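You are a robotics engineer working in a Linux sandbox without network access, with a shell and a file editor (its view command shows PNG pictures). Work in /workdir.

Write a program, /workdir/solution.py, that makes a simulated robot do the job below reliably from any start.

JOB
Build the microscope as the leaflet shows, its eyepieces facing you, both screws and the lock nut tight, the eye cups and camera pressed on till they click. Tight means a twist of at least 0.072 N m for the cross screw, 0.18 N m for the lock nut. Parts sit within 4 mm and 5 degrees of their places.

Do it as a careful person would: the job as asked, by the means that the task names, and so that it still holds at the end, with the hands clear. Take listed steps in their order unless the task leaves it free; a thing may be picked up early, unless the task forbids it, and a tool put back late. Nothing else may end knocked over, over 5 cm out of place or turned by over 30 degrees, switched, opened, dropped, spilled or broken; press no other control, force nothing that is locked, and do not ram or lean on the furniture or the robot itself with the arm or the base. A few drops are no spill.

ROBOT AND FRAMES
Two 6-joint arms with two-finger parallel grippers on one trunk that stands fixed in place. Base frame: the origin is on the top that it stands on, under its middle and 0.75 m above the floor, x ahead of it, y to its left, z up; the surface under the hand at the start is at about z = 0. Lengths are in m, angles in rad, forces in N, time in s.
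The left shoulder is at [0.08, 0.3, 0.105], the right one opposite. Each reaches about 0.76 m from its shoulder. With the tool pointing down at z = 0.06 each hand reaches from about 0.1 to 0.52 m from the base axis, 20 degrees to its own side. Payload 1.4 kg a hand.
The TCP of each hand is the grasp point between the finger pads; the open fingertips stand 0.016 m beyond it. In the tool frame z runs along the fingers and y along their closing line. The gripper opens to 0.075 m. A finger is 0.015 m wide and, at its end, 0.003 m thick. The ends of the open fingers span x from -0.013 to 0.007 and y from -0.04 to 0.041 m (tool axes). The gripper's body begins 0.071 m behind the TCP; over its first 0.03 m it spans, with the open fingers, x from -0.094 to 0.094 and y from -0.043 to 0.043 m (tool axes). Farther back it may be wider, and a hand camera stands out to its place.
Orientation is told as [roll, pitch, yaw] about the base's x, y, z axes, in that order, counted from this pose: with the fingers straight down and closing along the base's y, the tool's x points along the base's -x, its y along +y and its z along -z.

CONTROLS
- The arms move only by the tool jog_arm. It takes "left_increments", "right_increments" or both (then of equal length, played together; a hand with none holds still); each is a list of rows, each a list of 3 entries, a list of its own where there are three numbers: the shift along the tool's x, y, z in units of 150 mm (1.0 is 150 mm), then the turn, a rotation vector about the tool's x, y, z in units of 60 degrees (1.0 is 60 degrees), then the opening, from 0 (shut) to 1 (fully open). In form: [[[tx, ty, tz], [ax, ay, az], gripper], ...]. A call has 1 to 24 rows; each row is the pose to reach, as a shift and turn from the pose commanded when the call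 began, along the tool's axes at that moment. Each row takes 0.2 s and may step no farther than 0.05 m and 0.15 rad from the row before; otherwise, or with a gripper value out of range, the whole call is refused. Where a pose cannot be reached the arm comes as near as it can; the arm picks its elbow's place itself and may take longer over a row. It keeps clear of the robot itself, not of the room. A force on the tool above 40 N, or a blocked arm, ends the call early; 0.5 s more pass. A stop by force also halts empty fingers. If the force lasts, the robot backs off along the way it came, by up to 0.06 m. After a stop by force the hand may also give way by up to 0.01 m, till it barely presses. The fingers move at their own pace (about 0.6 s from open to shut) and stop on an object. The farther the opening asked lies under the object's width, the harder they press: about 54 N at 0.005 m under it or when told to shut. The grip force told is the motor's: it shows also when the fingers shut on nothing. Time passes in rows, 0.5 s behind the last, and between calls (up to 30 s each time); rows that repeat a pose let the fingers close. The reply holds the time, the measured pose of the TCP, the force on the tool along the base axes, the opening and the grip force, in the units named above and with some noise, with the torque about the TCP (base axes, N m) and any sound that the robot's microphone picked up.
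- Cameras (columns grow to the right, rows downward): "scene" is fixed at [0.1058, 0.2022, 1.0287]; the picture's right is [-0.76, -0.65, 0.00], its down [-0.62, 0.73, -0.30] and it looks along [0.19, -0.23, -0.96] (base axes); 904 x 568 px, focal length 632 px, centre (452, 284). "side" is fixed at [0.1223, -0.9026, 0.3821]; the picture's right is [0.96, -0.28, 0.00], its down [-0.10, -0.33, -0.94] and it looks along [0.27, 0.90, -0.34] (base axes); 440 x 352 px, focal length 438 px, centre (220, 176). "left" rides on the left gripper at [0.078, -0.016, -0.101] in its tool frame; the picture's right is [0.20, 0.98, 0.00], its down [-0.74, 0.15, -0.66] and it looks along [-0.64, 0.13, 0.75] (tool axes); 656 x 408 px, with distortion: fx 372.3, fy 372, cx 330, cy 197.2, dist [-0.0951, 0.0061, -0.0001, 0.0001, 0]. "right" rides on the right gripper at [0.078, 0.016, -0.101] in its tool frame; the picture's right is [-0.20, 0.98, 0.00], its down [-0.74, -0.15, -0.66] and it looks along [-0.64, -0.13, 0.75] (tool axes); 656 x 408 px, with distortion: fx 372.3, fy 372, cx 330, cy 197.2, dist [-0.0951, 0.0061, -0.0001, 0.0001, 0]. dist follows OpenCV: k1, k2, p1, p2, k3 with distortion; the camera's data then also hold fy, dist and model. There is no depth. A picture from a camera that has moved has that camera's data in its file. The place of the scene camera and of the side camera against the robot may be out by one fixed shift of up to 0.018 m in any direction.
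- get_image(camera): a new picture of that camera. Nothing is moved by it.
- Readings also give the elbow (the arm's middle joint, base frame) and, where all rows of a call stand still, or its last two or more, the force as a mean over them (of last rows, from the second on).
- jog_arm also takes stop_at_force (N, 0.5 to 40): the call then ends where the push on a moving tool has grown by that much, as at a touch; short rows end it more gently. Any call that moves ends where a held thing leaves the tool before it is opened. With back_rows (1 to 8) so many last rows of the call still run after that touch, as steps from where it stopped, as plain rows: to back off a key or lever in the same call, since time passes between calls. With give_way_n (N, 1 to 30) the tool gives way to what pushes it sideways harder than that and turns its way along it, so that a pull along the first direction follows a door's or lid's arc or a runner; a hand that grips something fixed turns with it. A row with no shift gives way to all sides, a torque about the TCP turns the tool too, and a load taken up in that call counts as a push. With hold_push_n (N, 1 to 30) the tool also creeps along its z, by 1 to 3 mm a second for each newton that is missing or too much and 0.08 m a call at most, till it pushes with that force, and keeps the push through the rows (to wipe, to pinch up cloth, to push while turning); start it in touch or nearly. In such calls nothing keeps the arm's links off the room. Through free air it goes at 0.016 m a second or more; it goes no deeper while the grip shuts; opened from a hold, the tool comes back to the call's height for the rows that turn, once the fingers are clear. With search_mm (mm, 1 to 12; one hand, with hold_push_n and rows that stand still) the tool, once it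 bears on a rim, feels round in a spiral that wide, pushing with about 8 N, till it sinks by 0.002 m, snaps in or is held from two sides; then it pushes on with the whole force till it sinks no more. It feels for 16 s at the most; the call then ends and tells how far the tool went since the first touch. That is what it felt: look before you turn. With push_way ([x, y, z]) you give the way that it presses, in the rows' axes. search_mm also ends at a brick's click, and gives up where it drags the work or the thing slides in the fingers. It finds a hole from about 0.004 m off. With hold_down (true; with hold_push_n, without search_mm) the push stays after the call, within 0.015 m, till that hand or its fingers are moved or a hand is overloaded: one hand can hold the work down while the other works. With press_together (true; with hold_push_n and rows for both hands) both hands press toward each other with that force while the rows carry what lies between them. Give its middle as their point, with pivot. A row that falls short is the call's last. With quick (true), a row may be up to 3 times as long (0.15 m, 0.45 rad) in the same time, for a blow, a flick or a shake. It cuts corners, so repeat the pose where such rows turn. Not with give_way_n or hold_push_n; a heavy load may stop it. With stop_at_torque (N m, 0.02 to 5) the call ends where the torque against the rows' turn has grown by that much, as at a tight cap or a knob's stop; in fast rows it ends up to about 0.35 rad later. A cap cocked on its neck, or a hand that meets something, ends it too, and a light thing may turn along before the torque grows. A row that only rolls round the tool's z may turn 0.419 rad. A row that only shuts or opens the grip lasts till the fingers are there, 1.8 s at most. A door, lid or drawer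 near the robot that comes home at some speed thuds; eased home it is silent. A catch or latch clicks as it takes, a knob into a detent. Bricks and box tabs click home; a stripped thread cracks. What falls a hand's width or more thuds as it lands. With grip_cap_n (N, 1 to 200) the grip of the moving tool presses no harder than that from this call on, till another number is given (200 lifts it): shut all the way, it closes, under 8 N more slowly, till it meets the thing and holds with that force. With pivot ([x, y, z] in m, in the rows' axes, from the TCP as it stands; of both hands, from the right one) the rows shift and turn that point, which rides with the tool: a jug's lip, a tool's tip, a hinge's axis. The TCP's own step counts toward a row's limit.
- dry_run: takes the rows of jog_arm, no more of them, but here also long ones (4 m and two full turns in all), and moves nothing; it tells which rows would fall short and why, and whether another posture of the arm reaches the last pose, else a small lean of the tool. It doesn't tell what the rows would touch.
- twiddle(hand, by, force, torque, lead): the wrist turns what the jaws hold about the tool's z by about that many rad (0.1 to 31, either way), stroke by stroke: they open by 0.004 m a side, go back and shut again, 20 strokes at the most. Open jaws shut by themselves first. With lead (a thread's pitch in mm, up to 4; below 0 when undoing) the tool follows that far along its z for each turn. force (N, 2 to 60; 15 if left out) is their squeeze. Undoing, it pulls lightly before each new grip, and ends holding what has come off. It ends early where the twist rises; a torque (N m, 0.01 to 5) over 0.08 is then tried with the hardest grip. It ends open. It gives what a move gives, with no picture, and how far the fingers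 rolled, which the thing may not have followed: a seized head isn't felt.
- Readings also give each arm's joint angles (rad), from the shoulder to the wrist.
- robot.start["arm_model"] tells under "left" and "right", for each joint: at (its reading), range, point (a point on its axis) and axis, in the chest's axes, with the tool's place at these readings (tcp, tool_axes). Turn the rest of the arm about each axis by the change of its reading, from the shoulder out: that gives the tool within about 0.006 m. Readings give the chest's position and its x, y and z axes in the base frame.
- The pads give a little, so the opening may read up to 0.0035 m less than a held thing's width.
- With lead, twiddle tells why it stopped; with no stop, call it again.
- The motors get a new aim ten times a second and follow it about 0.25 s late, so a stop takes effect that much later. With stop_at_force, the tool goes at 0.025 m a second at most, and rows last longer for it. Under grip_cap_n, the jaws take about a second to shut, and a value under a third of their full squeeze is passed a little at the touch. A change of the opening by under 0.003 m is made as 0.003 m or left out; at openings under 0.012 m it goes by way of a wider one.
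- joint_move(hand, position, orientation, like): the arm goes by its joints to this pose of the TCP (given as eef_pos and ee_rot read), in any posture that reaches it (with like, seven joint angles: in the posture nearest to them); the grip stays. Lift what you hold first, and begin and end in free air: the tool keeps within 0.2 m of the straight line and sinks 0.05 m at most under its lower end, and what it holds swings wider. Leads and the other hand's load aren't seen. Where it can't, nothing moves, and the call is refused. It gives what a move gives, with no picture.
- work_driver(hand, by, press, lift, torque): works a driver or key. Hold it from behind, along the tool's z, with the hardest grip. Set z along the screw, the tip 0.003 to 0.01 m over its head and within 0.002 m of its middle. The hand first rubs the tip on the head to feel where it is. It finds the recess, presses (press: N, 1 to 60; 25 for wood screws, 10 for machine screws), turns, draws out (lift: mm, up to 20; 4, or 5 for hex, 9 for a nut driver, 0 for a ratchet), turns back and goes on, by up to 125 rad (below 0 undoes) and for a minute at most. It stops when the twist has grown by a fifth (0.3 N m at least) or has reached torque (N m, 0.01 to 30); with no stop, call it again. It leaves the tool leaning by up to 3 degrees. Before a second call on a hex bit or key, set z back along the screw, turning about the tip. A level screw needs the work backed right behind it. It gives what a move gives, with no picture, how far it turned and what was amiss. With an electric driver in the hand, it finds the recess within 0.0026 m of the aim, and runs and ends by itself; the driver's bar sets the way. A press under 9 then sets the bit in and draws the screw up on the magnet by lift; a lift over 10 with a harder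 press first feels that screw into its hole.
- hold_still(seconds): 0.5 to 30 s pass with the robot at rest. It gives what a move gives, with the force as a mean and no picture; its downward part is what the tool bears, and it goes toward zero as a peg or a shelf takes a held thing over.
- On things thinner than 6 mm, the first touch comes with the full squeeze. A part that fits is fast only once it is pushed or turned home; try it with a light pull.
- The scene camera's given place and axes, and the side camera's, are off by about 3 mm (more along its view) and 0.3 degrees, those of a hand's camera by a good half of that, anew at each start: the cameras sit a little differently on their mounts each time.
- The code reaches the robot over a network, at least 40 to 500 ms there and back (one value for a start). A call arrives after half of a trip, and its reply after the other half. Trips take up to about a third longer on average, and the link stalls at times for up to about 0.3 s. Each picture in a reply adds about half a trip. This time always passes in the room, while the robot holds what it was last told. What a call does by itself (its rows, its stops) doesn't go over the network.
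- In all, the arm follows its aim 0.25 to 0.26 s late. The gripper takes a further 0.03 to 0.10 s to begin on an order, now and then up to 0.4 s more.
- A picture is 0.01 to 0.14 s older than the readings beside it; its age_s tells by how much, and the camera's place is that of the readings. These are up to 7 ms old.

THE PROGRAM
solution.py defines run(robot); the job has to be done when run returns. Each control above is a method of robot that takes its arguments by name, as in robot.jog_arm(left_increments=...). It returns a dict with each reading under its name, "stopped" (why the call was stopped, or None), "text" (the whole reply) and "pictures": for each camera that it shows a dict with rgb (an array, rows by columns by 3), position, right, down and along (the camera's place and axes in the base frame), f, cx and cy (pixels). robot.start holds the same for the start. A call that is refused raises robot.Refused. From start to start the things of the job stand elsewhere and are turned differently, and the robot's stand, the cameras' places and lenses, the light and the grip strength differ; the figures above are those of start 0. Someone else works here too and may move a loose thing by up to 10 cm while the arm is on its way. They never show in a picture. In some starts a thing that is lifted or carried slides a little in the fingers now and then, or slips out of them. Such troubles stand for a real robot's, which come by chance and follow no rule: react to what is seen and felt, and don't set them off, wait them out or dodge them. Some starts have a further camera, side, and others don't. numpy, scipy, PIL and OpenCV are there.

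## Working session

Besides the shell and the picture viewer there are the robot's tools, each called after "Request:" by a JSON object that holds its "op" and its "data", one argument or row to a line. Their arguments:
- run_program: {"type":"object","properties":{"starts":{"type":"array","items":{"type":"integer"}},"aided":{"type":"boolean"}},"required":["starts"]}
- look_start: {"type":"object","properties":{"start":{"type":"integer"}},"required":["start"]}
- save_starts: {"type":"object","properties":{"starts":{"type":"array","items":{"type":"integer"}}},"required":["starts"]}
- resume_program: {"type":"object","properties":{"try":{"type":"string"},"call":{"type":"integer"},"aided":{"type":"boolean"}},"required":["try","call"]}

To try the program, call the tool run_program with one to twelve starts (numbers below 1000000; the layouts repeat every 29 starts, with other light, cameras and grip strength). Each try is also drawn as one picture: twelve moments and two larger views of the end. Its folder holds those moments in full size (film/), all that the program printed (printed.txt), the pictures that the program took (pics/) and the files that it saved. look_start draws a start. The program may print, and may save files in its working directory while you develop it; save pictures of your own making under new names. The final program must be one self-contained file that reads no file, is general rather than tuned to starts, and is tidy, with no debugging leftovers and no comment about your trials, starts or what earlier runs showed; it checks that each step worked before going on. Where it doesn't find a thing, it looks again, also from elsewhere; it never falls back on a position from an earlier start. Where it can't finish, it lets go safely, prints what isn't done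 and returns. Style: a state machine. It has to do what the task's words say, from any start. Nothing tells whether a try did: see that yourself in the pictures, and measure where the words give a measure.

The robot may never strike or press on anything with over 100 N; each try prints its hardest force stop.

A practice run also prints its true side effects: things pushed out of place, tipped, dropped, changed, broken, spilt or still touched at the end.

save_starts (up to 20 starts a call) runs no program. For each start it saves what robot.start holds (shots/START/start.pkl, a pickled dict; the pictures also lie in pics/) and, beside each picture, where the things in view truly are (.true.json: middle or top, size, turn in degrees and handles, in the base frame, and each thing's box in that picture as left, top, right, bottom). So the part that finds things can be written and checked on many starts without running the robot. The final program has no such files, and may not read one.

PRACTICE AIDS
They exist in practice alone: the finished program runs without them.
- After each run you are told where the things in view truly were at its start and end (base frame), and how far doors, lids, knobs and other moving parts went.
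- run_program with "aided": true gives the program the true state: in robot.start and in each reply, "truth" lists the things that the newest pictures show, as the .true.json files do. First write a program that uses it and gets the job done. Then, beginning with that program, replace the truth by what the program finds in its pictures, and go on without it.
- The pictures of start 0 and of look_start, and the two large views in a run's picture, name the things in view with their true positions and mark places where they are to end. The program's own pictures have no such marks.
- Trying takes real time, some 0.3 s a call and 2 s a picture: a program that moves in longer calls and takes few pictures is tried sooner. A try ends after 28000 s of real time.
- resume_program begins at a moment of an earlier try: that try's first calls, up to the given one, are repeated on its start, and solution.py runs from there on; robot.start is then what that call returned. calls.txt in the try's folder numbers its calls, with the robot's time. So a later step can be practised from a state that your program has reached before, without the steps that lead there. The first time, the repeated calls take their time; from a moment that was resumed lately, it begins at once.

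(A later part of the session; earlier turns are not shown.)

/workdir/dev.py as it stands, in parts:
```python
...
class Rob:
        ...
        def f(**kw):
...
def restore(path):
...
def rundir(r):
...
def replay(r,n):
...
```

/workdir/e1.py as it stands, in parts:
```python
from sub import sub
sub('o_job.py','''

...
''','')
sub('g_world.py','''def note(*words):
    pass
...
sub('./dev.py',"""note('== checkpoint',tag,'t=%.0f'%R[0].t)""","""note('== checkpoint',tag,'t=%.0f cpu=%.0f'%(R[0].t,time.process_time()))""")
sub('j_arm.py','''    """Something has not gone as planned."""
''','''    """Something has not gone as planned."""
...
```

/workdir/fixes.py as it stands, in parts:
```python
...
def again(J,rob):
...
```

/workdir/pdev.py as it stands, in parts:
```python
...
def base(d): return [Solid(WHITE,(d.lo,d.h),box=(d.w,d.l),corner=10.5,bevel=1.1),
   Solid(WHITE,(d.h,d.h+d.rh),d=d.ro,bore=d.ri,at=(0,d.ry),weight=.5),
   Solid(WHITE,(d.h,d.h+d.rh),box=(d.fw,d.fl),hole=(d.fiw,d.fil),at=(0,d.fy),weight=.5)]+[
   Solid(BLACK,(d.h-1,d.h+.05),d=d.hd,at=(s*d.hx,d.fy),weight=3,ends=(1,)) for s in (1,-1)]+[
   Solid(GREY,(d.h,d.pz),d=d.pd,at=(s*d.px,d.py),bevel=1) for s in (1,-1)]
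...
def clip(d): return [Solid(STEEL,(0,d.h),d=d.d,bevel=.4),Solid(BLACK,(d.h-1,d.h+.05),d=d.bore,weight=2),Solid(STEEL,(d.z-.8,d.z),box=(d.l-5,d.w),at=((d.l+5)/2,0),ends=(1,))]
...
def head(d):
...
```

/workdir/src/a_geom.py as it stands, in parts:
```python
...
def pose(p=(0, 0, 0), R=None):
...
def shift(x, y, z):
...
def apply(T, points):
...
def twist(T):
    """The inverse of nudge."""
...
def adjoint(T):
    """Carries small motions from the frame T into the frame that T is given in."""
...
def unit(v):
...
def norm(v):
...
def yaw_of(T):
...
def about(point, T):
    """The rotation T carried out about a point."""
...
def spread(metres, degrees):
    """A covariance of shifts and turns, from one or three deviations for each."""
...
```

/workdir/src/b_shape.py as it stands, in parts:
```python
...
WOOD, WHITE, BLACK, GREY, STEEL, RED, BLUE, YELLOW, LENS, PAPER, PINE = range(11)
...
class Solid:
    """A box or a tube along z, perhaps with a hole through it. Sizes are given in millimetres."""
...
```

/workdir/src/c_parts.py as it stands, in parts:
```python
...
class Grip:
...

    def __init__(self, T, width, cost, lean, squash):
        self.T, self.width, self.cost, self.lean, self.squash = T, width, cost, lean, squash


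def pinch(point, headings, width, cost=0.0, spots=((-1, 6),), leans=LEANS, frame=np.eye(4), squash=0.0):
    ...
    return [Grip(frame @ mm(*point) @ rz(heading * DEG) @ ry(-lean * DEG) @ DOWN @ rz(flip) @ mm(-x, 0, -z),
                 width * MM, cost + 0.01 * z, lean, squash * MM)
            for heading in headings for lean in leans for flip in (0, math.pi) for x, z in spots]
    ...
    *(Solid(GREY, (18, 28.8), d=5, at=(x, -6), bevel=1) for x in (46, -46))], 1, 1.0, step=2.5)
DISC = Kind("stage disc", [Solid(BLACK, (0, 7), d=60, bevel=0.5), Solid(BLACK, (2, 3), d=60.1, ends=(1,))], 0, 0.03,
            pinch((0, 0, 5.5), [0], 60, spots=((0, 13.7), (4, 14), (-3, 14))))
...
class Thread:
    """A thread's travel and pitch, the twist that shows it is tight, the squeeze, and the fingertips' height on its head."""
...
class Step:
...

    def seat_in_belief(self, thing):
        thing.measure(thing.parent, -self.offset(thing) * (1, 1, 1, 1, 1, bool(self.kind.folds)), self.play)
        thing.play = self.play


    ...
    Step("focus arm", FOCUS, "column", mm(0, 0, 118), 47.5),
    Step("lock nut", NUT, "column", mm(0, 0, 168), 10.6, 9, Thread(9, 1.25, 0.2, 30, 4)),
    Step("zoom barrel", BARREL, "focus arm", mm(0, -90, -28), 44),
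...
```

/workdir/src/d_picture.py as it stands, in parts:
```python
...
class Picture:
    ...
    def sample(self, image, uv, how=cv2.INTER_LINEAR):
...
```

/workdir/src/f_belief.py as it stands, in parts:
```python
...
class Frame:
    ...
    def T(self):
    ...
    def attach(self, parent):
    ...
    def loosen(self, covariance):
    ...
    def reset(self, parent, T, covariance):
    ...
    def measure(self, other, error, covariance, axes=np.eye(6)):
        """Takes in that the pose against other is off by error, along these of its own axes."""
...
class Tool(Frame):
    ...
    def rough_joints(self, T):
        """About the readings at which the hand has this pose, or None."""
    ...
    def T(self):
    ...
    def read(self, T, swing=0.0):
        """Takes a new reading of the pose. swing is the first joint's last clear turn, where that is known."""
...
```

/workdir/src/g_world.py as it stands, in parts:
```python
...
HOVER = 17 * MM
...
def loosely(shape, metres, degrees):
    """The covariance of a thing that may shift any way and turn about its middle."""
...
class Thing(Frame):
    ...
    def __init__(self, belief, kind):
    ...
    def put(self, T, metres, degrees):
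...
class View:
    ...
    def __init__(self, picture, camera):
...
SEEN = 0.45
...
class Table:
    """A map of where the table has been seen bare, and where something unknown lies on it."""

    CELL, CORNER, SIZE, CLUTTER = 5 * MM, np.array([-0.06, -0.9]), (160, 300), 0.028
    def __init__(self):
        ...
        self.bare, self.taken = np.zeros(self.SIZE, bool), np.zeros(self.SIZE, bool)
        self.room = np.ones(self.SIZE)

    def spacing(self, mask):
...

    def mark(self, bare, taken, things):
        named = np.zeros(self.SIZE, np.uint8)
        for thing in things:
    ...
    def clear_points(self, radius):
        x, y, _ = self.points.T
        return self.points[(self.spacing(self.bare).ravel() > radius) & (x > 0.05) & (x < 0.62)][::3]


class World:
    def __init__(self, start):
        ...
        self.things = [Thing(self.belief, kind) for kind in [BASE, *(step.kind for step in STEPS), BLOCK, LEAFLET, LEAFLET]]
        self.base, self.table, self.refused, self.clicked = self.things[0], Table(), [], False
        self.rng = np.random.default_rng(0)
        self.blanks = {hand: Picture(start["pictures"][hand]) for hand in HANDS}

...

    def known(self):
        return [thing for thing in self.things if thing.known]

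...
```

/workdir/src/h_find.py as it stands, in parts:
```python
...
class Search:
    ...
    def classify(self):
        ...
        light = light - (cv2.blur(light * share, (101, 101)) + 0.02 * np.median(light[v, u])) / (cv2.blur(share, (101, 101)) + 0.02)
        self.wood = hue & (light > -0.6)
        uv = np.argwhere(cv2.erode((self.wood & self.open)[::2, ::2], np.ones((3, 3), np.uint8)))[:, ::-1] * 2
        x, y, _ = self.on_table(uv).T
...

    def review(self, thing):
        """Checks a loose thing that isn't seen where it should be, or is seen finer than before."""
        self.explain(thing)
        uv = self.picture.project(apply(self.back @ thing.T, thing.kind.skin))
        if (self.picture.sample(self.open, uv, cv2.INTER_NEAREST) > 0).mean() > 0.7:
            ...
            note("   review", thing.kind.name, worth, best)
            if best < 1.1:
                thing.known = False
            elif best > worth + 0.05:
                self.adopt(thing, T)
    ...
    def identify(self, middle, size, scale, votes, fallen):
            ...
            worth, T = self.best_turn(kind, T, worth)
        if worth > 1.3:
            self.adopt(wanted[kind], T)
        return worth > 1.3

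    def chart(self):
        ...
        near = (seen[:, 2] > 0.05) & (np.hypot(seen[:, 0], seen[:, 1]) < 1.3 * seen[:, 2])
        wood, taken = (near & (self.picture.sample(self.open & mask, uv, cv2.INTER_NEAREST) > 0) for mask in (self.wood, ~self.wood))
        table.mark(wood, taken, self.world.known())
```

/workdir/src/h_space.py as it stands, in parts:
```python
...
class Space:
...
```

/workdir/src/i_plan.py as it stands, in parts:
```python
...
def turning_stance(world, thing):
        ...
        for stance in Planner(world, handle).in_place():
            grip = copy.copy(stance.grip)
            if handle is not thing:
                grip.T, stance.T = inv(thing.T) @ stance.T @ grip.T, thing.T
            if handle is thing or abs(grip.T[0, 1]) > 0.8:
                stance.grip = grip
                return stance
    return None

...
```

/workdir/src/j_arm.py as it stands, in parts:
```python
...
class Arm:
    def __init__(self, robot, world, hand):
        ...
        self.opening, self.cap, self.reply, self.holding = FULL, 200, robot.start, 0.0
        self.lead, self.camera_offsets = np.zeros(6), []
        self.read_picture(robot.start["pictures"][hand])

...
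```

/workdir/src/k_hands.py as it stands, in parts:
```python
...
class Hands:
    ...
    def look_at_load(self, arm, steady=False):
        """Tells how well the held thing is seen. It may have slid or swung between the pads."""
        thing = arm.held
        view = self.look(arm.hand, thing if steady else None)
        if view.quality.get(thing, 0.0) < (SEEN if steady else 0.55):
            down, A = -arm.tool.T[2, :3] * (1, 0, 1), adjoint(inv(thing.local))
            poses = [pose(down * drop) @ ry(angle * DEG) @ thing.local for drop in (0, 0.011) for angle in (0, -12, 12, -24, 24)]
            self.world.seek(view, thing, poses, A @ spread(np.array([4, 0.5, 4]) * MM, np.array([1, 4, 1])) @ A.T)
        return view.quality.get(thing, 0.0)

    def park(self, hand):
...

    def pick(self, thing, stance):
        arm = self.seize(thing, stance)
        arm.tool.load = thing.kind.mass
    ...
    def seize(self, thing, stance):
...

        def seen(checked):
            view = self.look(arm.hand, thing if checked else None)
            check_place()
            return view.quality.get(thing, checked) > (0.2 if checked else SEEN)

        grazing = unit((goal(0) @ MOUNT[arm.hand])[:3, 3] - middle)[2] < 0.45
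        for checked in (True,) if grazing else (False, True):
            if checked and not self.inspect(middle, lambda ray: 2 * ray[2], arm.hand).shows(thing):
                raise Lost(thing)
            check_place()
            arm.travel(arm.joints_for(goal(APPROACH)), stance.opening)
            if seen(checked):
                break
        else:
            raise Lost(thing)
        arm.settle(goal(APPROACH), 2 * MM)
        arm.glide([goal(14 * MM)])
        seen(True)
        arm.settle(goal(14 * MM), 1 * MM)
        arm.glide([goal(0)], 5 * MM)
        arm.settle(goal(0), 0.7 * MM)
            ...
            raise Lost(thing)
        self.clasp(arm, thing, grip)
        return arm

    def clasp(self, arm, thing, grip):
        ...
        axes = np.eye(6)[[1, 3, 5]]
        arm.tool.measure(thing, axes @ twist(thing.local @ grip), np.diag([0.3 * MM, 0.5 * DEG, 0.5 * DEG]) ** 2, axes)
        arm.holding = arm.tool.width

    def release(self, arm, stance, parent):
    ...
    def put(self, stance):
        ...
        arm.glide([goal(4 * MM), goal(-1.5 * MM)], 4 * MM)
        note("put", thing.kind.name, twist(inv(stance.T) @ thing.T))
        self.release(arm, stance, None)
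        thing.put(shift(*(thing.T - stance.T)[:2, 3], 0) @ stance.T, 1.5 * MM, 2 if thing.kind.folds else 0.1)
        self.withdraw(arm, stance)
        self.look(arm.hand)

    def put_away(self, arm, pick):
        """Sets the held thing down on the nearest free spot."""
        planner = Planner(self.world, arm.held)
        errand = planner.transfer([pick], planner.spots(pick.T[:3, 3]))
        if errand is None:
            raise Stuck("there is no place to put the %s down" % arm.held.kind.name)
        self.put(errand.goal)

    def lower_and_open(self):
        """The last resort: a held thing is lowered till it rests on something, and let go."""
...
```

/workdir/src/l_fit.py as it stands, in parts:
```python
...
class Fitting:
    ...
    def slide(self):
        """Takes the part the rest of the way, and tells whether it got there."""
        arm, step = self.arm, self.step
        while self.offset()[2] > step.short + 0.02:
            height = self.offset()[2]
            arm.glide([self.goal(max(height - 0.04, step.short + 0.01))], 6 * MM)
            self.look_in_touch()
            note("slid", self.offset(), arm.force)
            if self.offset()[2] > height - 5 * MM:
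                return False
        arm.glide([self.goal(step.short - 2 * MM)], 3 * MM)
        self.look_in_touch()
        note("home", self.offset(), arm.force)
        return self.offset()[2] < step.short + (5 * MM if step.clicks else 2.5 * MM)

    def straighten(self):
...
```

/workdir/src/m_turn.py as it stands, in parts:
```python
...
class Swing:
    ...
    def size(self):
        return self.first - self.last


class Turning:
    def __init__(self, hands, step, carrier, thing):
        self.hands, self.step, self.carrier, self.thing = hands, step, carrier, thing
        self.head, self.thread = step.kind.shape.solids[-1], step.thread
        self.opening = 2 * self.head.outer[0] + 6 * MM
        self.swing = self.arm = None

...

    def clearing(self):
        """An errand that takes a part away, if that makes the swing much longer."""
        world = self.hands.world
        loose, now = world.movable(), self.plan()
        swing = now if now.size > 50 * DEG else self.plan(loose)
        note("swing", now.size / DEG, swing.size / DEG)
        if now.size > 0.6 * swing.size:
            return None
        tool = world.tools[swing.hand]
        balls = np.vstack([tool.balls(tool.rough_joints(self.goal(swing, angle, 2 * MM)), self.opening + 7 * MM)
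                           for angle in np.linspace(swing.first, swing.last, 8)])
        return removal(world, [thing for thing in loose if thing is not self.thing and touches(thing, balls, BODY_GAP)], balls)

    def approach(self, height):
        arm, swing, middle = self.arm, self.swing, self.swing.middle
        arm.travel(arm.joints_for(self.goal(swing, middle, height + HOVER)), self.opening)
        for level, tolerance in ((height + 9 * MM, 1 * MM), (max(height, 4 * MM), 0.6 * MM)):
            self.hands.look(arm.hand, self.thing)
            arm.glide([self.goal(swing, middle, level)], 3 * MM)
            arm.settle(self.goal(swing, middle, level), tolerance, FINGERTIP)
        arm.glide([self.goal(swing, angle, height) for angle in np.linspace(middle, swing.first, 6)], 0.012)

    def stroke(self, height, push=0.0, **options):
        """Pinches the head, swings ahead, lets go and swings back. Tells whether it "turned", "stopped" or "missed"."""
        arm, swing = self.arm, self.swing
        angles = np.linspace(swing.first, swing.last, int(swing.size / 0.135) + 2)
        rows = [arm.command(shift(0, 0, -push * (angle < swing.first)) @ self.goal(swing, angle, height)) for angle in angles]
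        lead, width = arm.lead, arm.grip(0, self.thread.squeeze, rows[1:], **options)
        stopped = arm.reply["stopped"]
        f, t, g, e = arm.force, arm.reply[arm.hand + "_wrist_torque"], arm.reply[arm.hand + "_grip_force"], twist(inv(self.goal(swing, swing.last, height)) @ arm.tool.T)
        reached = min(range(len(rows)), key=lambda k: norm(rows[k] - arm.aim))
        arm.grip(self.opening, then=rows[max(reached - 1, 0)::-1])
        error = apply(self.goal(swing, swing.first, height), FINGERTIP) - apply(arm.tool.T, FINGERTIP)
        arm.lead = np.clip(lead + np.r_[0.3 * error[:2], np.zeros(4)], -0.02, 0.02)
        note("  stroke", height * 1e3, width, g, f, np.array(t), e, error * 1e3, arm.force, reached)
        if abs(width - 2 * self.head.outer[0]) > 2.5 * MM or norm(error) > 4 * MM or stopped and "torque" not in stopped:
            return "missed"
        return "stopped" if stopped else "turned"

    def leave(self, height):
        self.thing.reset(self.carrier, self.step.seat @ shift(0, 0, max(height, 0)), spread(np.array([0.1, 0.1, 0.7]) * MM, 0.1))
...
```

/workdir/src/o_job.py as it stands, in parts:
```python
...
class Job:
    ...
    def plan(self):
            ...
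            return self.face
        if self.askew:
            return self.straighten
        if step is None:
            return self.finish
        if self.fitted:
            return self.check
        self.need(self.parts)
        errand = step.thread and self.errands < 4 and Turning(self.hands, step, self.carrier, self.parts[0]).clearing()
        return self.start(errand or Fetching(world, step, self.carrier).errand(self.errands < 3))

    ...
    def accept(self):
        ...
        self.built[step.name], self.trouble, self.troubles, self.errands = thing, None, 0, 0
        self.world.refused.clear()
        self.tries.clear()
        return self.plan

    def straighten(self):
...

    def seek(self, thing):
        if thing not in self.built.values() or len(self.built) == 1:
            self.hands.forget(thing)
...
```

```bash
cd /workdir
python3 - <<'E'
from sub import sub
# --- parts
sub('c_parts.py','''    def __init__(self, T, width, cost, lean, squash):
        self.T, self.width, self.cost, self.lean, self.squash = T, width, cost, lean, squash
''','''    def __init__(self, T, width, cost, lean, spot, squash):
        self.T, self.width, self.cost, self.lean, self.spot, self.squash = T, width, cost, lean, spot, squash

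    def shifted(self, T):
        grip = copy.copy(self)
        grip.T = T
        return grip
''')
sub('c_parts.py','width * MM, cost + 0.01 * z, lean, squash * MM)','width * MM, cost + 0.01 * z, lean, np.array([x, 0, z]) * MM, squash * MM)')
sub('c_parts.py','Solid(BLACK, (2, 3), d=60.1, ends=(1,))','Solid(BLACK, (3.1, 6.5), d=60.1, ends=(-1,))')
sub('c_parts.py','''    def seat_in_belief(self, thing):
        thing.measure(thing.parent, -self.offset(thing) * (1, 1, 1, 1, 1, bool(self.kind.folds)), self.play)
        thing.play = self.play
''','''    def is_home(self, thing):
        offset = self.offset(thing)
        return offset[2] < self.highest and norm(offset[:2]) < 3 * MM and norm(offset[3:5]) < (12 if self.thread else 4) * DEG

    def seat_in_belief(self, thing):
        """Takes a part to sit as it should. One that spins keeps the heading that was seen."""
        heading, doubt = 0.0, self.play.copy()
        if self.spins:
            heading, doubt[5, 5] = self.offset(thing)[5], thing.doubt(thing.parent)[5, 5]
        thing.reset(thing.parent, self.seat @ rz(heading), doubt)
        thing.play = self.play
''')
sub('c_parts.py','Thread(9, 1.25, 0.2, 30, 4)','Thread(9, 1.25, 0.2, 25, 4)')
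sub('i_plan.py','''            grip = copy.copy(stance.grip)
            if handle is not thing:
                grip.T, stance.T = inv(thing.T) @ stance.T @ grip.T, thing.T
            if handle is thing or abs(grip.T[0, 1]) > 0.8:
                stance.grip = grip
                return stance
''','''            if handle is not thing:
                stance.grip, stance.T = stance.grip.shifted(inv(thing.T) @ stance.T @ stance.grip.T), thing.T
            if handle is thing or abs(stance.grip.T[0, 1]) > 0.8:
                return stance
''')
# --- table
sub('g_world.py','''    """A map of where the table has been seen bare, and where something unknown lies on it."""
''','''    """A map of where the table has been seen bare, where something unknown lies on it, and how smooth it has looked."""
''')
sub('g_world.py','''        self.room = np.ones(self.SIZE)
''','''        self.room, self.smoothness = np.ones(self.SIZE), np.zeros(self.SIZE, int)
''')
sub('g_world.py','''    def mark(self, bare, taken, things):
''','''    def mark(self, bare, taken, marred, things):
        self.smoothness = np.clip(self.smoothness + np.where(marred, -2, bare).reshape(self.SIZE), -3, 1)
''')
sub('g_world.py','''        return self.points[(self.spacing(self.bare).ravel() > radius) & (x > 0.05) & (x < 0.62)][::3]
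''','''        return self.points[(self.spacing(self.smoothness > 0).ravel() > radius) & (x > 0.05) & (x < 0.62)][::3]

    def shun(self, point):
        self.smoothness[(np.linalg.norm(self.points[:, :2] - point[:2], axis=1) < 0.02).reshape(self.SIZE)] = -3
''')
sub('g_world.py','''Table(), [], False
''','''Table(), [], False
        self.mirages = []
''')
sub('h_find.py','''        self.wood = hue & (light > -0.6)
''','''        self.wood, self.light = hue & (light > -0.6), light
''')
sub('h_find.py','''        wood, taken = (near & (self.picture.sample(self.open & mask, uv, cv2.INTER_NEAREST) > 0) for mask in (self.wood, ~self.wood))
        table.mark(wood, taken, self.world.known())
''','''        light = cv2.GaussianBlur(self.light, (0, 0), 1.3)
        edges = np.hypot(cv2.Sobel(light, -1, 1, 0), cv2.Sobel(light, -1, 0, 1)) > 0.3
        marred = cv2.dilate(cv2.erode(self.open, np.ones((5, 5), np.uint8)) & (edges | ~self.wood), np.ones((5, 5), np.uint8))
        masks = (self.open & self.wood, self.open & ~self.wood, marred)
        table.mark(*(near & (self.picture.sample(mask, uv, cv2.INTER_NEAREST) > 0) for mask in masks), self.world.known())
''')
E
cat > t37.py <<'E'
# table smoothness map after replaying the survey's looks: t37.py RUN upto
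from dev import *
import g_world,h_find,glob
g_world.note=h_find.note=lambda *a:0
from vt import tile
ims=[]
for r in sys.argv[2:]:
    ns=sorted(int(os.path.basename(f)[:-2]) for f in glob.glob(rundir(r)+'/o/*.z') if os.path.basename(f)[0].isdigit()); tb=Table()
    for n in ['scene','right','left']+[n for n in ns if n<=int(sys.argv[1])]:
        w,d,name=replay(r,n); w.table=tb; w.mirages=[]; v=w.follow(w.view(d,name)); S=Search(w,v); S.run()
    im=np.zeros((*tb.SIZE,3),np.uint8); im[tb.smoothness>0]=(200,200,200); im[tb.smoothness<0]=(0,0,200); im[(tb.smoothness<=0)&tb.bare&(tb.smoothness>=0)]=(0,120,200)
    for p in tb.clear_points(0.025): i,j=np.round((p[:2]-tb.CORNER)/tb.CELL).astype(int); im[i,j]=(0,160,0)
    ims.append(cv2.resize(im[::-1,::-1],None,fx=2.3,fy=2.3,interpolation=cv2.INTER_NEAREST))
    ims.append(cv2.resize(cv2.imread(rundir(r)+'/pics/'+sorted(f for f in os.listdir(rundir(r)+'/pics') if f.endswith('scene.png'))[1]),ims[-1].shape[1::-1]))
tile(ims,2,'v/a.png')
E
ls runs/055_start3/pics | head; python3 t37.py 36 55_3 55_4 55_1
```

```text
000_left.json
000_left.png
000_right.json
000_right.png
000_scene.json
000_scene.png
000_side.json
000_side.png
007_scene.json
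007_scene.png
```

View /workdir/v/a.png

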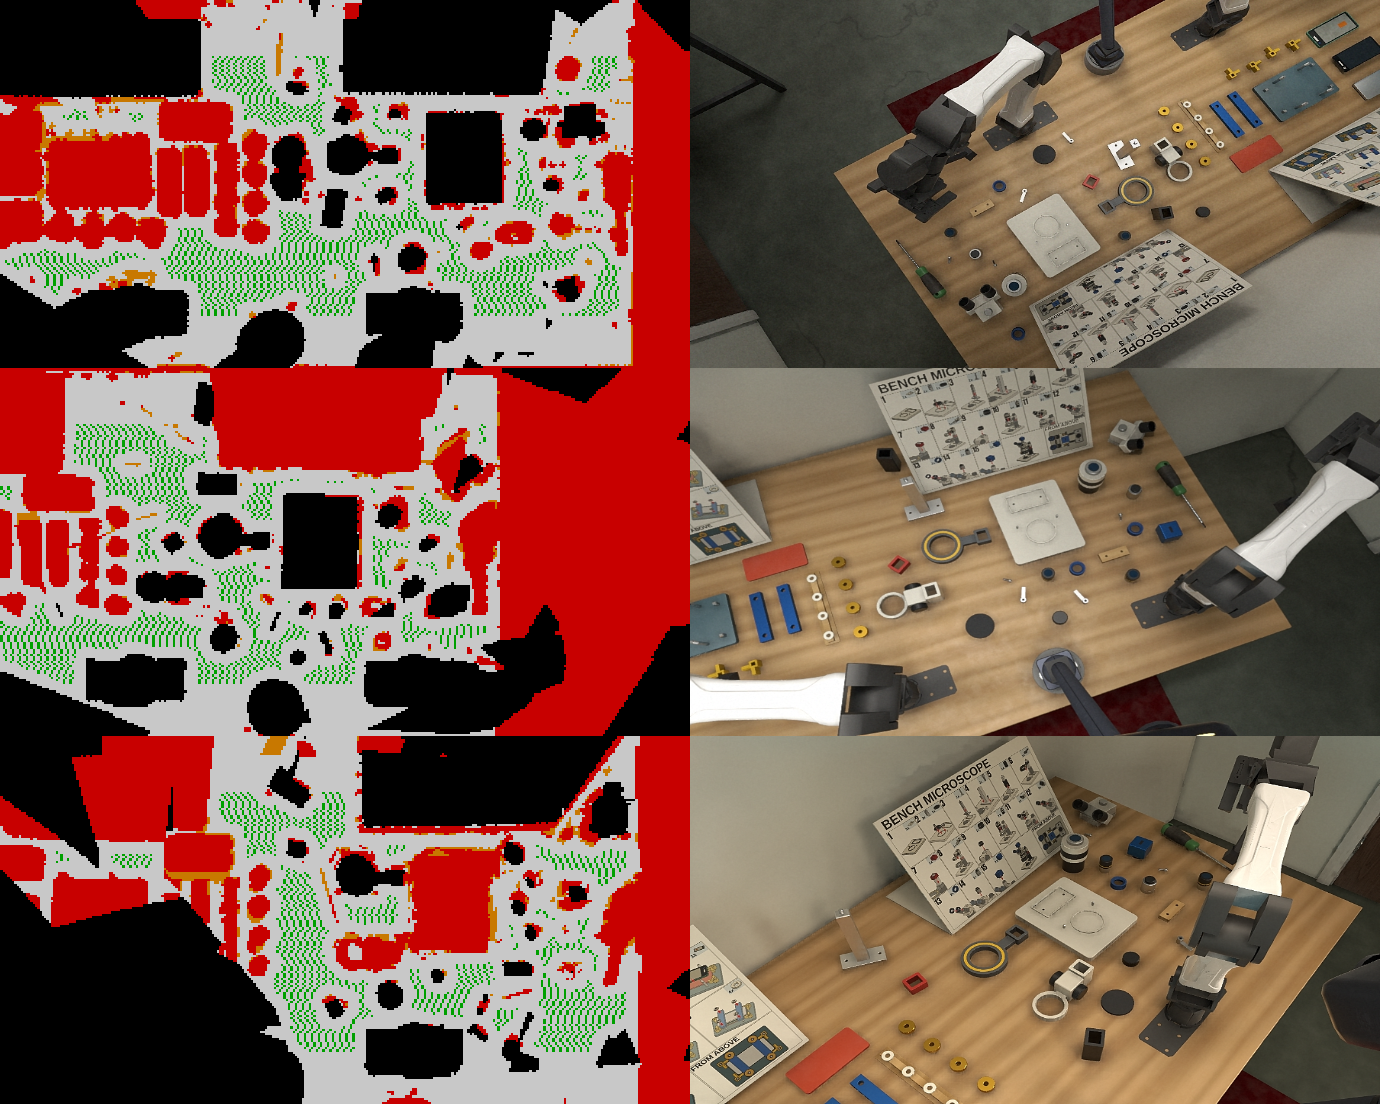

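```bash
cd /workdir; python3 - <<'E'
from sub import sub
# --- find
sub('h_find.py','''    def review(self, thing):
        """Checks a loose thing that isn't seen where it should be, or is seen finer than before."""
        self.explain(thing)
''','''    def review(self, thing):
        """Checks that a loose thing is what it was taken for, and that it lies the right way round."""
        self.explain(thing)
''')
sub('h_find.py','''            if best < 1.1:
                thing.known = False
''','''            if best < (1.2 if thing.kind is SCREW else 1.1):
                self.world.doubt_in(thing)
''')
sub('h_find.py','''        if worth > 1.3:
            self.adopt(wanted[kind], T)
        return worth > 1.3
''','''        sure = worth > 1.3 and (worth > 1.55 or not self.world.was_misled(kind, T))
        if sure:
            self.adopt(wanted[kind], T)
        return sure
''')
sub('g_world.py','''    def known(self):
''','''    def doubt_in(self, thing):
        """Gives up a thing's place. It will take a better match to find it there again."""
        thing.known = False
        if thing.kind is SCREW:
            self.mirages.append(thing.T[:3, 3])

    def was_misled(self, kind, T):
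        return kind is SCREW and any(norm(place - T[:3, 3]) < 0.02 for place in self.mirages)

    def known(self):
''')
# --- hands
sub('k_hands.py','''        """Tells how well the held thing is seen. It may have slid or swung between the pads."""
        thing = arm.held
        view = self.look(arm.hand, thing if steady else None)
        if view.quality.get(thing, 0.0) < (SEEN if steady else 0.55):
            down, A = -arm.tool.T[2, :3] * (1, 0, 1), adjoint(inv(thing.local))
            poses = [pose(down * drop) @ ry(angle * DEG) @ thing.local for drop in (0, 0.011) for angle in (0, -12, 12, -24, 24)]
            self.world.seek(view, thing, poses, A @ spread(np.array([4, 0.5, 4]) * MM, np.array([1, 4, 1])) @ A.T)
        return view.quality.get(thing, 0.0)
''','''        """Tells how well the held thing is seen, if enough of it is in sight. It may have slid or swung between the pads."""
        thing, spot = arm.held, arm.grasp.spot
        view, size = self.look(arm.hand, thing if steady else None), min(thing.shape.radius, 0.035)
        if view.quality.get(thing, 1.0) < (SEEN if steady else 0.55) and thing.kind is not SCREW:
            down, A = -arm.tool.T[2, :3] * (1, 0, 1), adjoint(inv(thing.local) @ pose(spot))
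            poses = [pose(down * drop) @ about(spot, ry(angle * DEG)) @ thing.local for drop in (0, 0.35 * size) for angle in (0, -12, 12, -24, 24)]
            self.world.seek(view, thing, poses, A @ spread(np.array([0.12 * size, 0.5 * MM, 0.12 * size]), np.array([1, 4, 1])) @ A.T)
        return view.quality.get(thing, SEEN) if view.amount.get(thing, 0.0) > 15 else SEEN
''')
sub('k_hands.py','''        def seen(checked):
            view = self.look(arm.hand, thing if checked else None)
            check_place()
            return view.quality.get(thing, checked) > (0.2 if checked else SEEN)

        grazing = unit((goal(0) @ MOUNT[arm.hand])[:3, 3] - middle)[2] < 0.45
        for checked in (True,) if grazing else (False, True):
            if checked and not self.inspect(middle, lambda ray: 2 * ray[2], arm.hand).shows(thing):
                raise Lost(thing)
            check_place()
            arm.travel(arm.joints_for(goal(APPROACH)), stance.opening)
            if seen(checked):
                break
        else:
            raise Lost(thing)
        arm.settle(goal(APPROACH), 2 * MM)
        arm.glide([goal(14 * MM)])
        seen(True)
''','''        def seen(checked):
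            view = self.look(arm.hand, thing if checked else None)
            found = view.quality.get(thing, 1.0) > 0.2 if checked else self.vouches(view, thing)
            check_place()
            return found

        grazing = unit((goal(0) @ MOUNT[arm.hand])[:3, 3] - middle)[2] < 0.45
        for checked in (True,) if grazing else (False, True):
            if checked and not self.vouches(self.inspect(middle, lambda ray: 2 * ray[2], arm.hand), thing):
                raise Lost(thing)
            check_place()
            arm.travel(arm.joints_for(goal(APPROACH)), stance.opening)
            if seen(checked):
                break
            if checked or not thing.known:
                raise Lost(thing)
        arm.settle(goal(APPROACH), 2 * MM)
        arm.glide([goal(14 * MM)])
        seen(True)
''')
sub('k_hands.py','''    def pick(self, thing, stance):
''','''    def vouches(self, view, thing):
        """Whether a near view shows a thing where it is believed to be. A screw is easily mistaken, so it is checked anew."""
        if thing.kind is SCREW and thing.loose and thing in view.quality:
            search = Search(self.world, view)
            if search.maps is not None:
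                search.review(thing)
        return thing.known and view.shows(thing)

    def pick(self, thing, stance):
''')
sub('k_hands.py','''        self.clasp(arm, thing, grip)
''','''        self.clasp(arm, thing, stance.grip)
''')
sub('k_hands.py','''axes @ twist(thing.local @ grip), np.diag''','''axes @ twist(thing.local @ grip.T), np.diag''')
sub('k_hands.py','''        arm.holding = arm.tool.width
''','''        arm.grasp, arm.holding = grip, arm.tool.width
''')
sub('j_arm.py','''        self.lead, self.camera_offsets = np.zeros(6), []
''','''        self.lead, self.camera_offsets, self.grasp = np.zeros(6), [], None
''')
sub('k_hands.py','''        note("put", thing.kind.name, twist(inv(stance.T) @ thing.T))
''','''        note("put", thing.kind.name, twist(inv(stance.T) @ thing.T))
        miss = apply(thing.T - stance.T, thing.shape.centre)
        if miss[2] > 4 * MM or norm(miss[:2]) > 6 * MM:
            self.world.table.shun(apply(stance.T, thing.shape.centre))
            arm.glide([pose(UP * HOVER) @ arm.tool.T], 5 * MM)
            raise Trouble("the %s does not come down on the table" % thing.kind.name)
''')
sub('k_hands.py','''    def put_away(self, arm, pick):
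        """Sets the held thing down on the nearest free spot."""
        planner = Planner(self.world, arm.held)
        errand = planner.transfer([pick], planner.spots(pick.T[:3, 3]))
        if errand is None:
            raise Stuck("there is no place to put the %s down" % arm.held.kind.name)
        self.put(errand.goal)
''','''    def put_away(self, arm, pick):
        """Sets the held thing down, as it now lies in the fingers, on a free spot near where it came from."""
        planner, pick = Planner(self.world, arm.held), copy.copy(pick)
        pick.grip = arm.grasp.shifted(inv(arm.held.local))
        errand = planner.transfer([pick], planner.spots(pick.T[:3, 3]))
        if errand is None:
            raise Stuck("there is no place to put the %s down" % arm.held.kind.name)
        self.put(errand.goal)
''')
# --- fit
sub('l_fit.py','''        """Takes the part the rest of the way, and tells whether it got there."""
        arm, step = self.arm, self.step
        while self.offset()[2] > step.short + 0.02:
            height = self.offset()[2]
            arm.glide([self.goal(max(height - 0.04, step.short + 0.01))], 6 * MM)
            self.look_in_touch()
            note("slid", self.offset(), arm.force)
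            if self.offset()[2] > height - 5 * MM:
                return False
        arm.glide([self.goal(step.short - 2 * MM)], 3 * MM)
''','''        """Takes the part the rest of the way, and tells whether it got there. A long seat guides the part by itself."""
        arm, step = self.arm, self.step
        while self.offset()[2] > step.short + 0.018:
            height = self.offset()[2]
            arm.glide([pose(-self.axis * min(0.03, height - step.short - 0.008)) @ arm.tool.T], 6 * MM)
            self.look_in_touch()
            note("slid", self.offset(), arm.force)
            if self.offset()[2] > height - 5 * MM:
                return height < min(0.045, step.depth - 0.02)
        if step.depth > 0.03:
            arm.glide([pose(-self.axis * (self.offset()[2] + 2 * MM)) @ arm.tool.T], 3 * MM)
        else:
            arm.glide([self.goal(step.short - 2 * MM)], 3 * MM)
''')
sub('l_fit.py','''        return self.offset()[2] < step.short + (5 * MM if step.clicks else 2.5 * MM)
''','''        return step.depth > 0.03 or self.offset()[2] < step.short + (5 * MM if step.clicks else 2.5 * MM)
''')
sub('o_job.py','''        if self.askew:
            return self.straighten
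        offset = step.offset(thing)
        if offset[2] > step.highest or norm(offset[3:5]) > (12 if step.thread else 4) * DEG:
            thing.attach(None)
            thing.rise = (self.carrier.T @ step.seat)[:3, 2] * (max(step.depth - offset[2], 0) + HOVER)
''','''        if self.askew:
            return self.straighten
        if not step.is_home(thing):
            thing.loosen(loosely(thing.shape, 1 * MM, np.array([2, 2, 0.1])))
            self.hands.examine(thing, step, 2)
        if not step.is_home(thing):
            thing.rise = (self.carrier.T @ step.seat)[:3, 2] * (max(step.depth - step.offset(thing)[2], 0) + HOVER)
            thing.attach(None)
''')
sub('o_job.py','''            self.world.refused.clear()
            self.hands.look_round()
''','''            self.world.refused.clear()
            self.doubt_parts()
            self.hands.look_round()
''')
sub('o_job.py','''    def seek(self, thing):
''','''    def doubt_parts(self):
        """Looks from near by whether the parts for the step in hand lie where they are believed to."""
        for thing in self.parts if self.step else ():
            if thing.known and thing.loose:
                view = self.hands.inspect(apply(thing.T, thing.shape.centre), lambda ray: 2 * ray[2], "right" if thing.T[1, 3] < 0.08 else "left")
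                if not self.hands.vouches(view, thing):
                    self.world.doubt_in(thing)

    def seek(self, thing):
''')
E
python3 - <<'E'
import re
s=open('/workdir/src/m_turn.py').read()
i=s.index('    def clearing(self):')
new='''    def clearing(self):
        """An errand that takes a part away, if the swing is short and would be clearly longer for it."""
        world = self.hands.world
        loose, now = world.movable(), self.plan()
        swing = now if now.size > 22 * DEG else self.plan(loose)
        note("swing", now.size / DEG, swing.size / DEG)
        if swing.size - now.size < 10 * DEG:
            return None
        tool = world.tools[swing.hand]
        balls = np.vstack([tool.balls(tool.rough_joints(self.goal(swing, angle, 2 * MM)), self.opening + 7 * MM)
                           for angle in np.linspace(swing.first, swing.last, 8)])
        return removal(world, [thing for thing in loose if thing is not self.thing and touches(thing, balls, BODY_GAP)], balls)

    def approach(self, swing, height):
        """Brings the open fingers to the head, and gives the height at which it is seen."""
        arm, middle = self.arm, swing.middle
        arm.travel(arm.joints_for(self.goal(swing, middle, height + HOVER)), self.opening)
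        for level, tolerance in ((height + 9 * MM, 1 * MM), (max(height, 4 * MM), 0.6 * MM)):
            self.hands.look(arm.hand, self.thing)
            arm.glide([self.goal(swing, middle, level)], 3 * MM)
            arm.settle(self.goal(swing, middle, level), tolerance, FINGERTIP)
        arm.glide([self.goal(swing, angle, height) for angle in np.linspace(middle, swing.first, 6)], 0.012)

    def rows(self, swing, height, push=0.0):
        angles = np.linspace(swing.first, swing.last, int(swing.size / 0.135) + 2)
        return [self.arm.command(shift(0, 0, -push * (angle < swing.first)) @ self.goal(swing, angle, height)) for angle in angles]

    def holds_head(self):
        return abs(self.arm.tool.width - 2 * self.head.outer[0]) < 2.5 * MM

    def stroke(self, swing, height, push):
        """Pinches the head, swings ahead, lets go and swings back. Tells whether it "turned", "stopped" or "missed"."""
        arm, rows, lead = self.arm, self.rows(swing, height, push), self.arm.lead
        arm.grip(0, self.thread.squeeze, rows[1:], stop_at_torque=self.thread.twist)
        stopped, held = arm.reply["stopped"], self.holds_head()
        note("  stroke", height * 1e3, arm.tool.width, arm.force, np.array(arm.reply[arm.hand + "_wrist_torque"]), twist(inv(self.goal(swing, swing.last, height)) @ arm.tool.T))
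        reached = min(range(len(rows)), key=lambda k: norm(rows[k] - arm.aim))
        arm.grip(self.opening, then=rows[max(reached - 1, 0)::-1])
        error = apply(self.goal(swing, swing.first, height), FINGERTIP) - apply(arm.tool.T, FINGERTIP)
        arm.lead = np.clip(lead + np.r_[0.3 * error[:2], np.zeros(4)], -0.02, 0.02)
        if not held or norm(error) > 4 * MM or stopped and "torque" not in stopped:
            note("  missed", held, error * 1e3, stopped)
            return "missed"
        return "stopped" if stopped else "turned"

    def leave(self, swing, height):
        self.thing.reset(self.carrier, self.step.seat @ shift(0, 0, max(height, 0)), spread(np.array([0.1, 0.1, 1.5]) * MM, 0.1))
        self.arm.glide([self.goal(swing, swing.first, height + 7 * MM), self.goal(swing, swing.middle, height + HOVER)], 6 * MM)

    def run_down(self, swing, height):
        """Turns till two strokes running meet the twist or one misses. Gives the head's height and whether it was the twist."""
        each, results = 1.1 * swing.size / (2 * math.pi) * self.thread.pitch, []
        self.approach(swing, height)
        while "missed" not in results and results[-2:] != ["stopped"] * 2 and len(results) < 40:
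            results.append(self.stroke(swing, height, 1.5 * MM * (height > self.thread.travel - 3 * each)))
            height = max(height - each * (results[-1] == "turned"), 0.0)
        self.leave(swing, height)
        return height, results[-2:] == ["stopped"] * 2

    def pull_tight(self, swing):
        """Lets the pads slip on the head in two short strokes, and tells whether they had hold of it."""
        arm, held = self.arm, []
        swing = swing.shortened(24 * DEG)
        self.approach(swing, 0.0)
        rows, lead = self.rows(swing, 0.0), arm.lead
        for _ in range(2):
            arm.grip(0, self.thread.squeeze)
            held.append(self.holds_head() and arm.play(rows[1:]))
            note("  firm", held[-1], arm.tool.width, arm.force, np.array(arm.reply[arm.hand + "_wrist_torque"]), twist(inv(self.goal(swing, swing.last, 0)) @ arm.tool.T))
            arm.grip(self.opening, then=rows[-2::-1] if held[-1] else rows[:1])
        arm.lead = lead
        self.leave(swing, 0.0)
        return any(held)

    def run(self, again):
        """Runs the head down till it meets the twist and is seen to be down, then pulls it tight."""
        swing = self.plan()
        if swing.size < 10 * DEG:
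            raise Stuck("no hand has room to turn the %s" % self.step.name)
        self.arm = self.hands.use(swing.hand)
        height = float(np.clip(self.step.offset(self.thing)[2], 0, self.thread.travel)) if again else self.thread.travel
        for _ in range(10):
            height, met = self.run_down(swing, height)
            if met:
                self.hands.examine(self.thing, self.step, 1)
                height = float(np.clip(self.step.offset(self.thing)[2], 0, self.thread.travel))
                if height < 1.8 * MM and self.pull_tight(swing):
                    return
        raise Trouble("the %s does not get tight" % self.step.name)
'''
s=s[:i]+new
s=s.replace('''        return self.first - self.last

''','''        return self.first - self.last

    def shortened(self, size):
        swing, half = copy.copy(self), min(size, self.size) / 2
        swing.first, swing.last = self.middle + half, self.middle - half
        return swing

''',1).replace("self.swing = self.arm = None","self.arm = None").replace('"""Brings the open fingers to the head, and gives the height at which it is seen."""','"""Brings the open fingers to the head, at the start of the swing."""')
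open('/workdir/src/m_turn.py','w').write(s)
E
python3 -c "from dev import *"
```

```text
(no output)
```

```bash
cd /workdir; cat > t38.py <<'E'
# first steps with the base unturned
from dev import *
from t6 import world
for s in map(int,sys.argv[1:]):
    w=world(s); print('start',s,w.base.T[:2,3],yaw_of(w.base.T)/DEG)
    for t in w.things[1:-2]: t.known=False
    built={'base':w.base}
    class H: world=w
    for step,t in list(zip(STEPS,w.things[1:]))[:6]:
        P=Planner(w,t); seat=built[step.carrier].T@step.seat
        F=P.fittings('right',seat,step,P.grips); FL=P.fittings('left',seat,step,P.grips)
        t.put(seat,1e-3,1); t.attach(built[step.carrier]); built[step.name]=t
        sw=step.thread and Turning(H,step,w.base,t).plan()
        print(f'  {step.name:12s} {len(F):3d}',' | '.join(desc(f) for f in F[:2]),' L:',*[desc(f) for f in FL[:1]], sw and (sw.hand,round(sw.size/DEG),round(sw.lean/DEG)))
E
python3 t38.py 7 18 23
```

```text
start 7 [ 0.4  -0.29] -1.0
  stage disc    12 r c1.0 l0 w60 h0 z20 b0.4 | r c1.0 l0 w60 h0 z20 b0.4  L: None
  left clip     78 r c1.3 l10 w12 h151^ z20 b0.7 | r c1.3 l0 w12 h0 z20 b0.8  L: l c2.2 l51 w12 h-59 z22 b1.2 None
  right clip    57 r c1.5 l0 w12 h0 z20 b1.0 | r c1.5 l0 w12 h0 z20 b1.0  L: None
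  column        37 r c1.1 l20 w24 h89^ z86 b0.4 | r c1.1 l33 w24 h89^ z86 b0.4  L: l c1.5 l64 w24 h-91 z52 b0.9 None
  left screw    30 r c1.7 l10 w9 h-61^ z29 b1.0 | r c2.0 l20 w9 h-76^ z28 b1.2  L: l c2.3 l51 w9 h-46 z25 b1.4 ('right', 88, 51)
  right screw   15 r c1.7 l10 w9 h119^ z29 b1.0 | r c1.9 l0 w9 h0 z30 b1.0  L: ('right', 16, 10)
start 18 [ 0.4  -0.39] 0.0
  stage disc    12 r c1.0 l0 w60 h0 z20 b0.4 | r c1.0 l0 w60 h0 z20 b0.4  L: None
  left clip     76 r c1.3 l10 w12 h152^ z20 b0.7 | r c1.3 l0 w12 h0 z20 b0.8  L: None
  right clip    63 r c1.5 l20 w12 h-92^ z25 b0.6 | r c1.5 l0 w12 h0 z20 b1.0  L: None
  column        26 r c1.1 l51 w24 h-90^ z55 b0.5 | r c1.1 l27 w24 h-90^ z86 b0.4  L: l c2.9 l72 w24 h-90 z51 b1.5 None
  left screw    26 r c1.9 l10 w9 h-60^ z29 b1.0 | r c2.0 l20 w9 h-75^ z28 b1.2  L: l c2.6 l57 w9 h-60 z24 b1.3 ('right', 40, 51)
  right screw   10 r c1.8 l10 w9 h120^ z29 b1.0 | r c1.9 l0 w9 h0 z30 b1.0  L: ('right', 16, 10)
start 23 [ 0.39 -0.08] 87.0
  stage disc    12 r c1.1 l10 w60 h-48^ z20 b0.4 | r c1.1 l0 w60 h0 z20 b0.4  L: l c1.5 l20 w60 h-48 z20 b0.6 None
  left clip     77 r c1.3 l0 w12 h0 z20 b0.8 | r c1.3 l0 w12 h0 z20 b0.8  L: l c1.9 l33 w12 h-121^ z24 b0.7 None
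  right clip    63 r c1.3 l20 w12 h115^ z19 b0.7 | r c1.3 l10 w12 h115^ z20 b0.7  L: l c1.7 l10 w12 h-65 z20 b0.9 None
  column        46 r c1.3 l64 w20 h87 z52 b0.8 | r c1.4 l64 w24 h-3 z52 b0.9  L: l c1.4 l64 w20 h-93 z52 b0.8 None
  left screw    17 r c2.1 l51 w9 h72 z25 b1.4 | r c2.1 l51 w9 h72 z28 b1.4  L: l c2.5 l51 w9 h12^ z28 b1.5 ('right', 84, 54)
  right screw   12 r c1.9 l0 w9 h0 z30 b1.0 | r c1.9 l0 w9 h0 z30 b1.0  L: l c2.1 l57 w9 h-48 z27 b1.3 ('left', 100, 57)
```

```bash
cd /workdir; grep -h -E "base grip|base turned" runs/055_start{7,23}/log.txt | head -12 | cut -c1-200; python3 - <<'E'
import sys; sys.path.insert(0,'/workdir')
from dev import *
for r in ('55_7','55_23'):
    import glob
    for f in sorted(glob.glob(rundir(r)+'/ck/*.pkl'),key=lambda f:int(os.path.basename(f)[:-4])):
        j=restore(f)
        if j.state and j.state.__name__=='plan': print(r,os.path.basename(f),j.world.base.T[:2,3].round(3),round(yaw_of(j.world.base.T)/DEG,1),end=' | ')
E
grep -n "FINGER\b\|TIP_CORNERS\|FINGERTIP" src/e_kin.py | head; sed -n 60,127p src/e_kin.py
```

```text
68 base grip 0.0476 [-6.2 -1.6 2] 24 24
69 base turned 0.0095 [4.2 -2.5 1.3] [-0.09 0.07 0.78] [33.8 -34.2 -1.7|1.0 0.0 -64.5]
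83 base grip 0.0479 [-3.6 -0.7 0.9] 24 24
84 base turned 0.0116 [-3.9 -1.4 0.8] [0.02 0 0.84] [32.8 -32.9 -1.2|0.8 -0.9 -57.3]
98 base grip 0.0479 [2.8 0.5 4.2] 23 23
99 base turned 0.0126 [3.2 -1.2 3.6] [0.02 0.02 0.92] [34.0 -29.5 -1.8|0.4 -1.6 -55.2]
113 base grip 0.0479 [0.1 -0.4 1.6] 23 23
114 base turned 0.0105 [3.3 -2.5 2.2] [0 0.02 0.83] [34.5 -32.9 -1.0|1.2 -0.9 -59.8]
128 base grip 0.0476 [2.4 1.5 3.7] 23 23
129 base turned 0.0116 [-0.3 -0.7 0.4] [0.06 0.01 0.86] [32.2 -31.1 -0.8|1.2 -0.9 -57.0]
144 base grip 0.0479 [5.3 1.5 4.3] 23 23
145 base turned 0.0129 [2.5 -0.8 2.5] [0.04 -0.01 0.91] [32.5 -27.2 -1.4|0.5 -0.9 -53.2]
103:    finger = np.c_[FINGER + (0, opening / 2, 0), np.maximum(-FINGER[:, 2], 0) * 0.03]
123:FINGER = finger_points()
124:FINGERTIP, TIP_CORNERS = np.array([0, 0, 16]) * MM, np.array([(7, 0, 16), (-6, 0, 16)]) * MM
    rolled = rx(yaw) @ ry(-pitch) @ local
    elbow = bend + ELBOW_BEND
    return np.array([azimuth, shoulder, elbow, pitch - shoulder - elbow, yaw, math.atan2(rolled[1, 0], rolled[0, 0])])


def joint_room(q):
    """How far the joints are from their nearest limit."""
    return -1.0 if q is None else float(min((q - JOINT_LOW).min(), (JOINT_HIGH - q).min()))


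def told_pose(reply, hand):
    roll, pitch, yaw = reply[hand + "_ee_rot"]
    return pose(reply[hand + "_eef_pos"]) @ rz(yaw) @ ry(pitch) @ rx(roll) @ DOWN


def finger_hulls(hand, opening):
    """Convex pieces of the gripper that the hand's camera sees, in the tool frame."""
    tip = [(7.5, 0, 16), (7.5, 2.5, 16), (-6, 0, 17), (-6, 2.5, 17), (7.5, 6.3, -10), (7.5, 0.5, -10), (-24, 0, -10)]
    blade = [(7.5, 6.3, -10), (7.5, 0.5, -10), (-24, 0, -10), (-60, 0, -52), (7, 3, -52), (6.5, 24, -49),
             (6, 24.2, -59), (6, 24, -75), (6, 3, -75), (-60, 0, -75)]
    rack = [(x, y, z) for x in (6.5, -8) for y in (24, -35) for z in (-59.5, -80)]
    rail = [(x, y, z) for x in (3, -45) for y in (-52, 52) for z in (-67, -85)]
    side = -1 if hand == "right" else 1
    pieces = [(np.array(piece) * MM + [0, opening / 2, 0]) * [1, s, 1] for piece in (tip, blade) for s in (1, -1)]
    return pieces + [(np.array(rack) * MM + [0, opening / 2, 0]) * [1, side, 1], np.array(rail) * MM]


def grid(xs, ys, zs):
    return np.stack(np.meshgrid(xs, ys, zs), -1).reshape(-1, 3)


def finger_points():
    """Points over the finger on the side of +y, its inner face at y = 0."""
    points = []
    for z in (16, 12, 7, 1, -6, -14, -23, -32, -41, -50, -59):
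        back, thick = np.interp(-z, (-16, 58), (-6, -94)), np.interp(-z, (-16, 50), (3, 24))
        xs = np.linspace(7, back, max(int((7 - back) / (5 if z > -10 else 9)), 2) + 1)
        points += [(x, 0, z) for x in xs] + [(x, thick, z) for x in xs]
    return np.array(points) * MM


def hand_balls(hand, opening):
    """Rows of x, y, z and radius for the two fingers, then for the rest of the hand, in the tool frame."""
    finger = np.c_[FINGER + (0, opening / 2, 0), np.maximum(-FINGER[:, 2], 0) * 0.03]
    return np.vstack([finger, finger * (1, -1, 1, 1), PALM[hand]])


def palm_balls(hand):
    """Rows of x, y, z and radius that cover the gripper's body and its camera, in the tool frame."""
    side = 1 if hand == "right" else -1
    rail = [(*p, 10) for p in grid(np.linspace(-84, -3, 7), np.linspace(-43, 43, 7), (-69, -80))]
    motor = [(-44, 0, z, 36) for z in (-105, -130, -155)]
    camera = [(x, 16 * side, z, r) for x, z, r in ((78, -101, 17), (85, -109, 17), (58, -110, 11), (42, -112, 11), (26, -112, 11), (10, -112, 11))]
    return np.array(rail + motor + camera) * MM


def arm_balls(frames):
    """Rows of x, y, z and radius that cover the upper arm, the forearm and the wrist."""
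    _, upper, fore, wrist, palm, _ = frames
    places = np.array([T[:3, 3] for T in (upper, fore, wrist, palm)])
    return np.c_[np.vstack([ARM_SHARES @ places, apply(palm, (-0.065, 0, 0))]), ARM_RADII]


FINGER = finger_points()
FINGERTIP, TIP_CORNERS = np.array([0, 0, 16]) * MM, np.array([(7, 0, 16), (-6, 0, 16)]) * MM
PALM = {hand: palm_balls(hand) for hand in HANDS}
ARM_SHARES = np.array([np.roll((1 - s, s, 0, 0), k) for k, n in enumerate((5, 6, 2)) for s in np.arange(1, n + 1) / n])
ARM_RADII = np.array([0.055] * 11 + [0.045] * 3)
```

Request:
{"op": "look_start", "data": {
  "start": 23
}}

```text
time_s: 0.0
left_eef_pos: [0.397, 0.298, 0.1321]
left_ee_rot: [-0.002, 0.007, 0.004]
left_wrist_force: [-1.6, -0.1, -0.1]
left_wrist_torque: [-0.02, 0.04, 0.03]
left_gripper_width: 0.075
left_grip_force: 0.1
left_joint angles: [0.003, 0.436, 0.0, 1.265, 1.447, 1.569, 0.007]
left_elbow: [0.1921, 0.2988, 0.3442]
right_eef_pos: [0.3987, -0.2979, 0.1309]
right_ee_rot: [0.002, -0.004, -0.003]
right_wrist_force: [0.3, -0.4, 0.8]
right_wrist_torque: [0.01, -0.03, -0.01]
right_gripper_width: 0.075
right_grip_force: 0.0
right_joint angles: [0.003, 0.435, 0.0, 1.269, 1.435, 1.569, 0.007]
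right_elbow: [0.191, -0.299, 0.3439]
chest position: [-0.0001, -0.0, 0.1051]
chest axes: [[1.0, 0.0, 0.0], [0.0, 1.0, 0.0], [0.0, 0.0, 1.0]]
pictures: runs/056_start23/pics/000_scene.png, runs/056_start23/pics/000_right.png, runs/056_start23/pics/000_left.png, runs/056_start23/pics/000_side.png
```

View /workdir/runs/056_start23/pics/000_scene.png

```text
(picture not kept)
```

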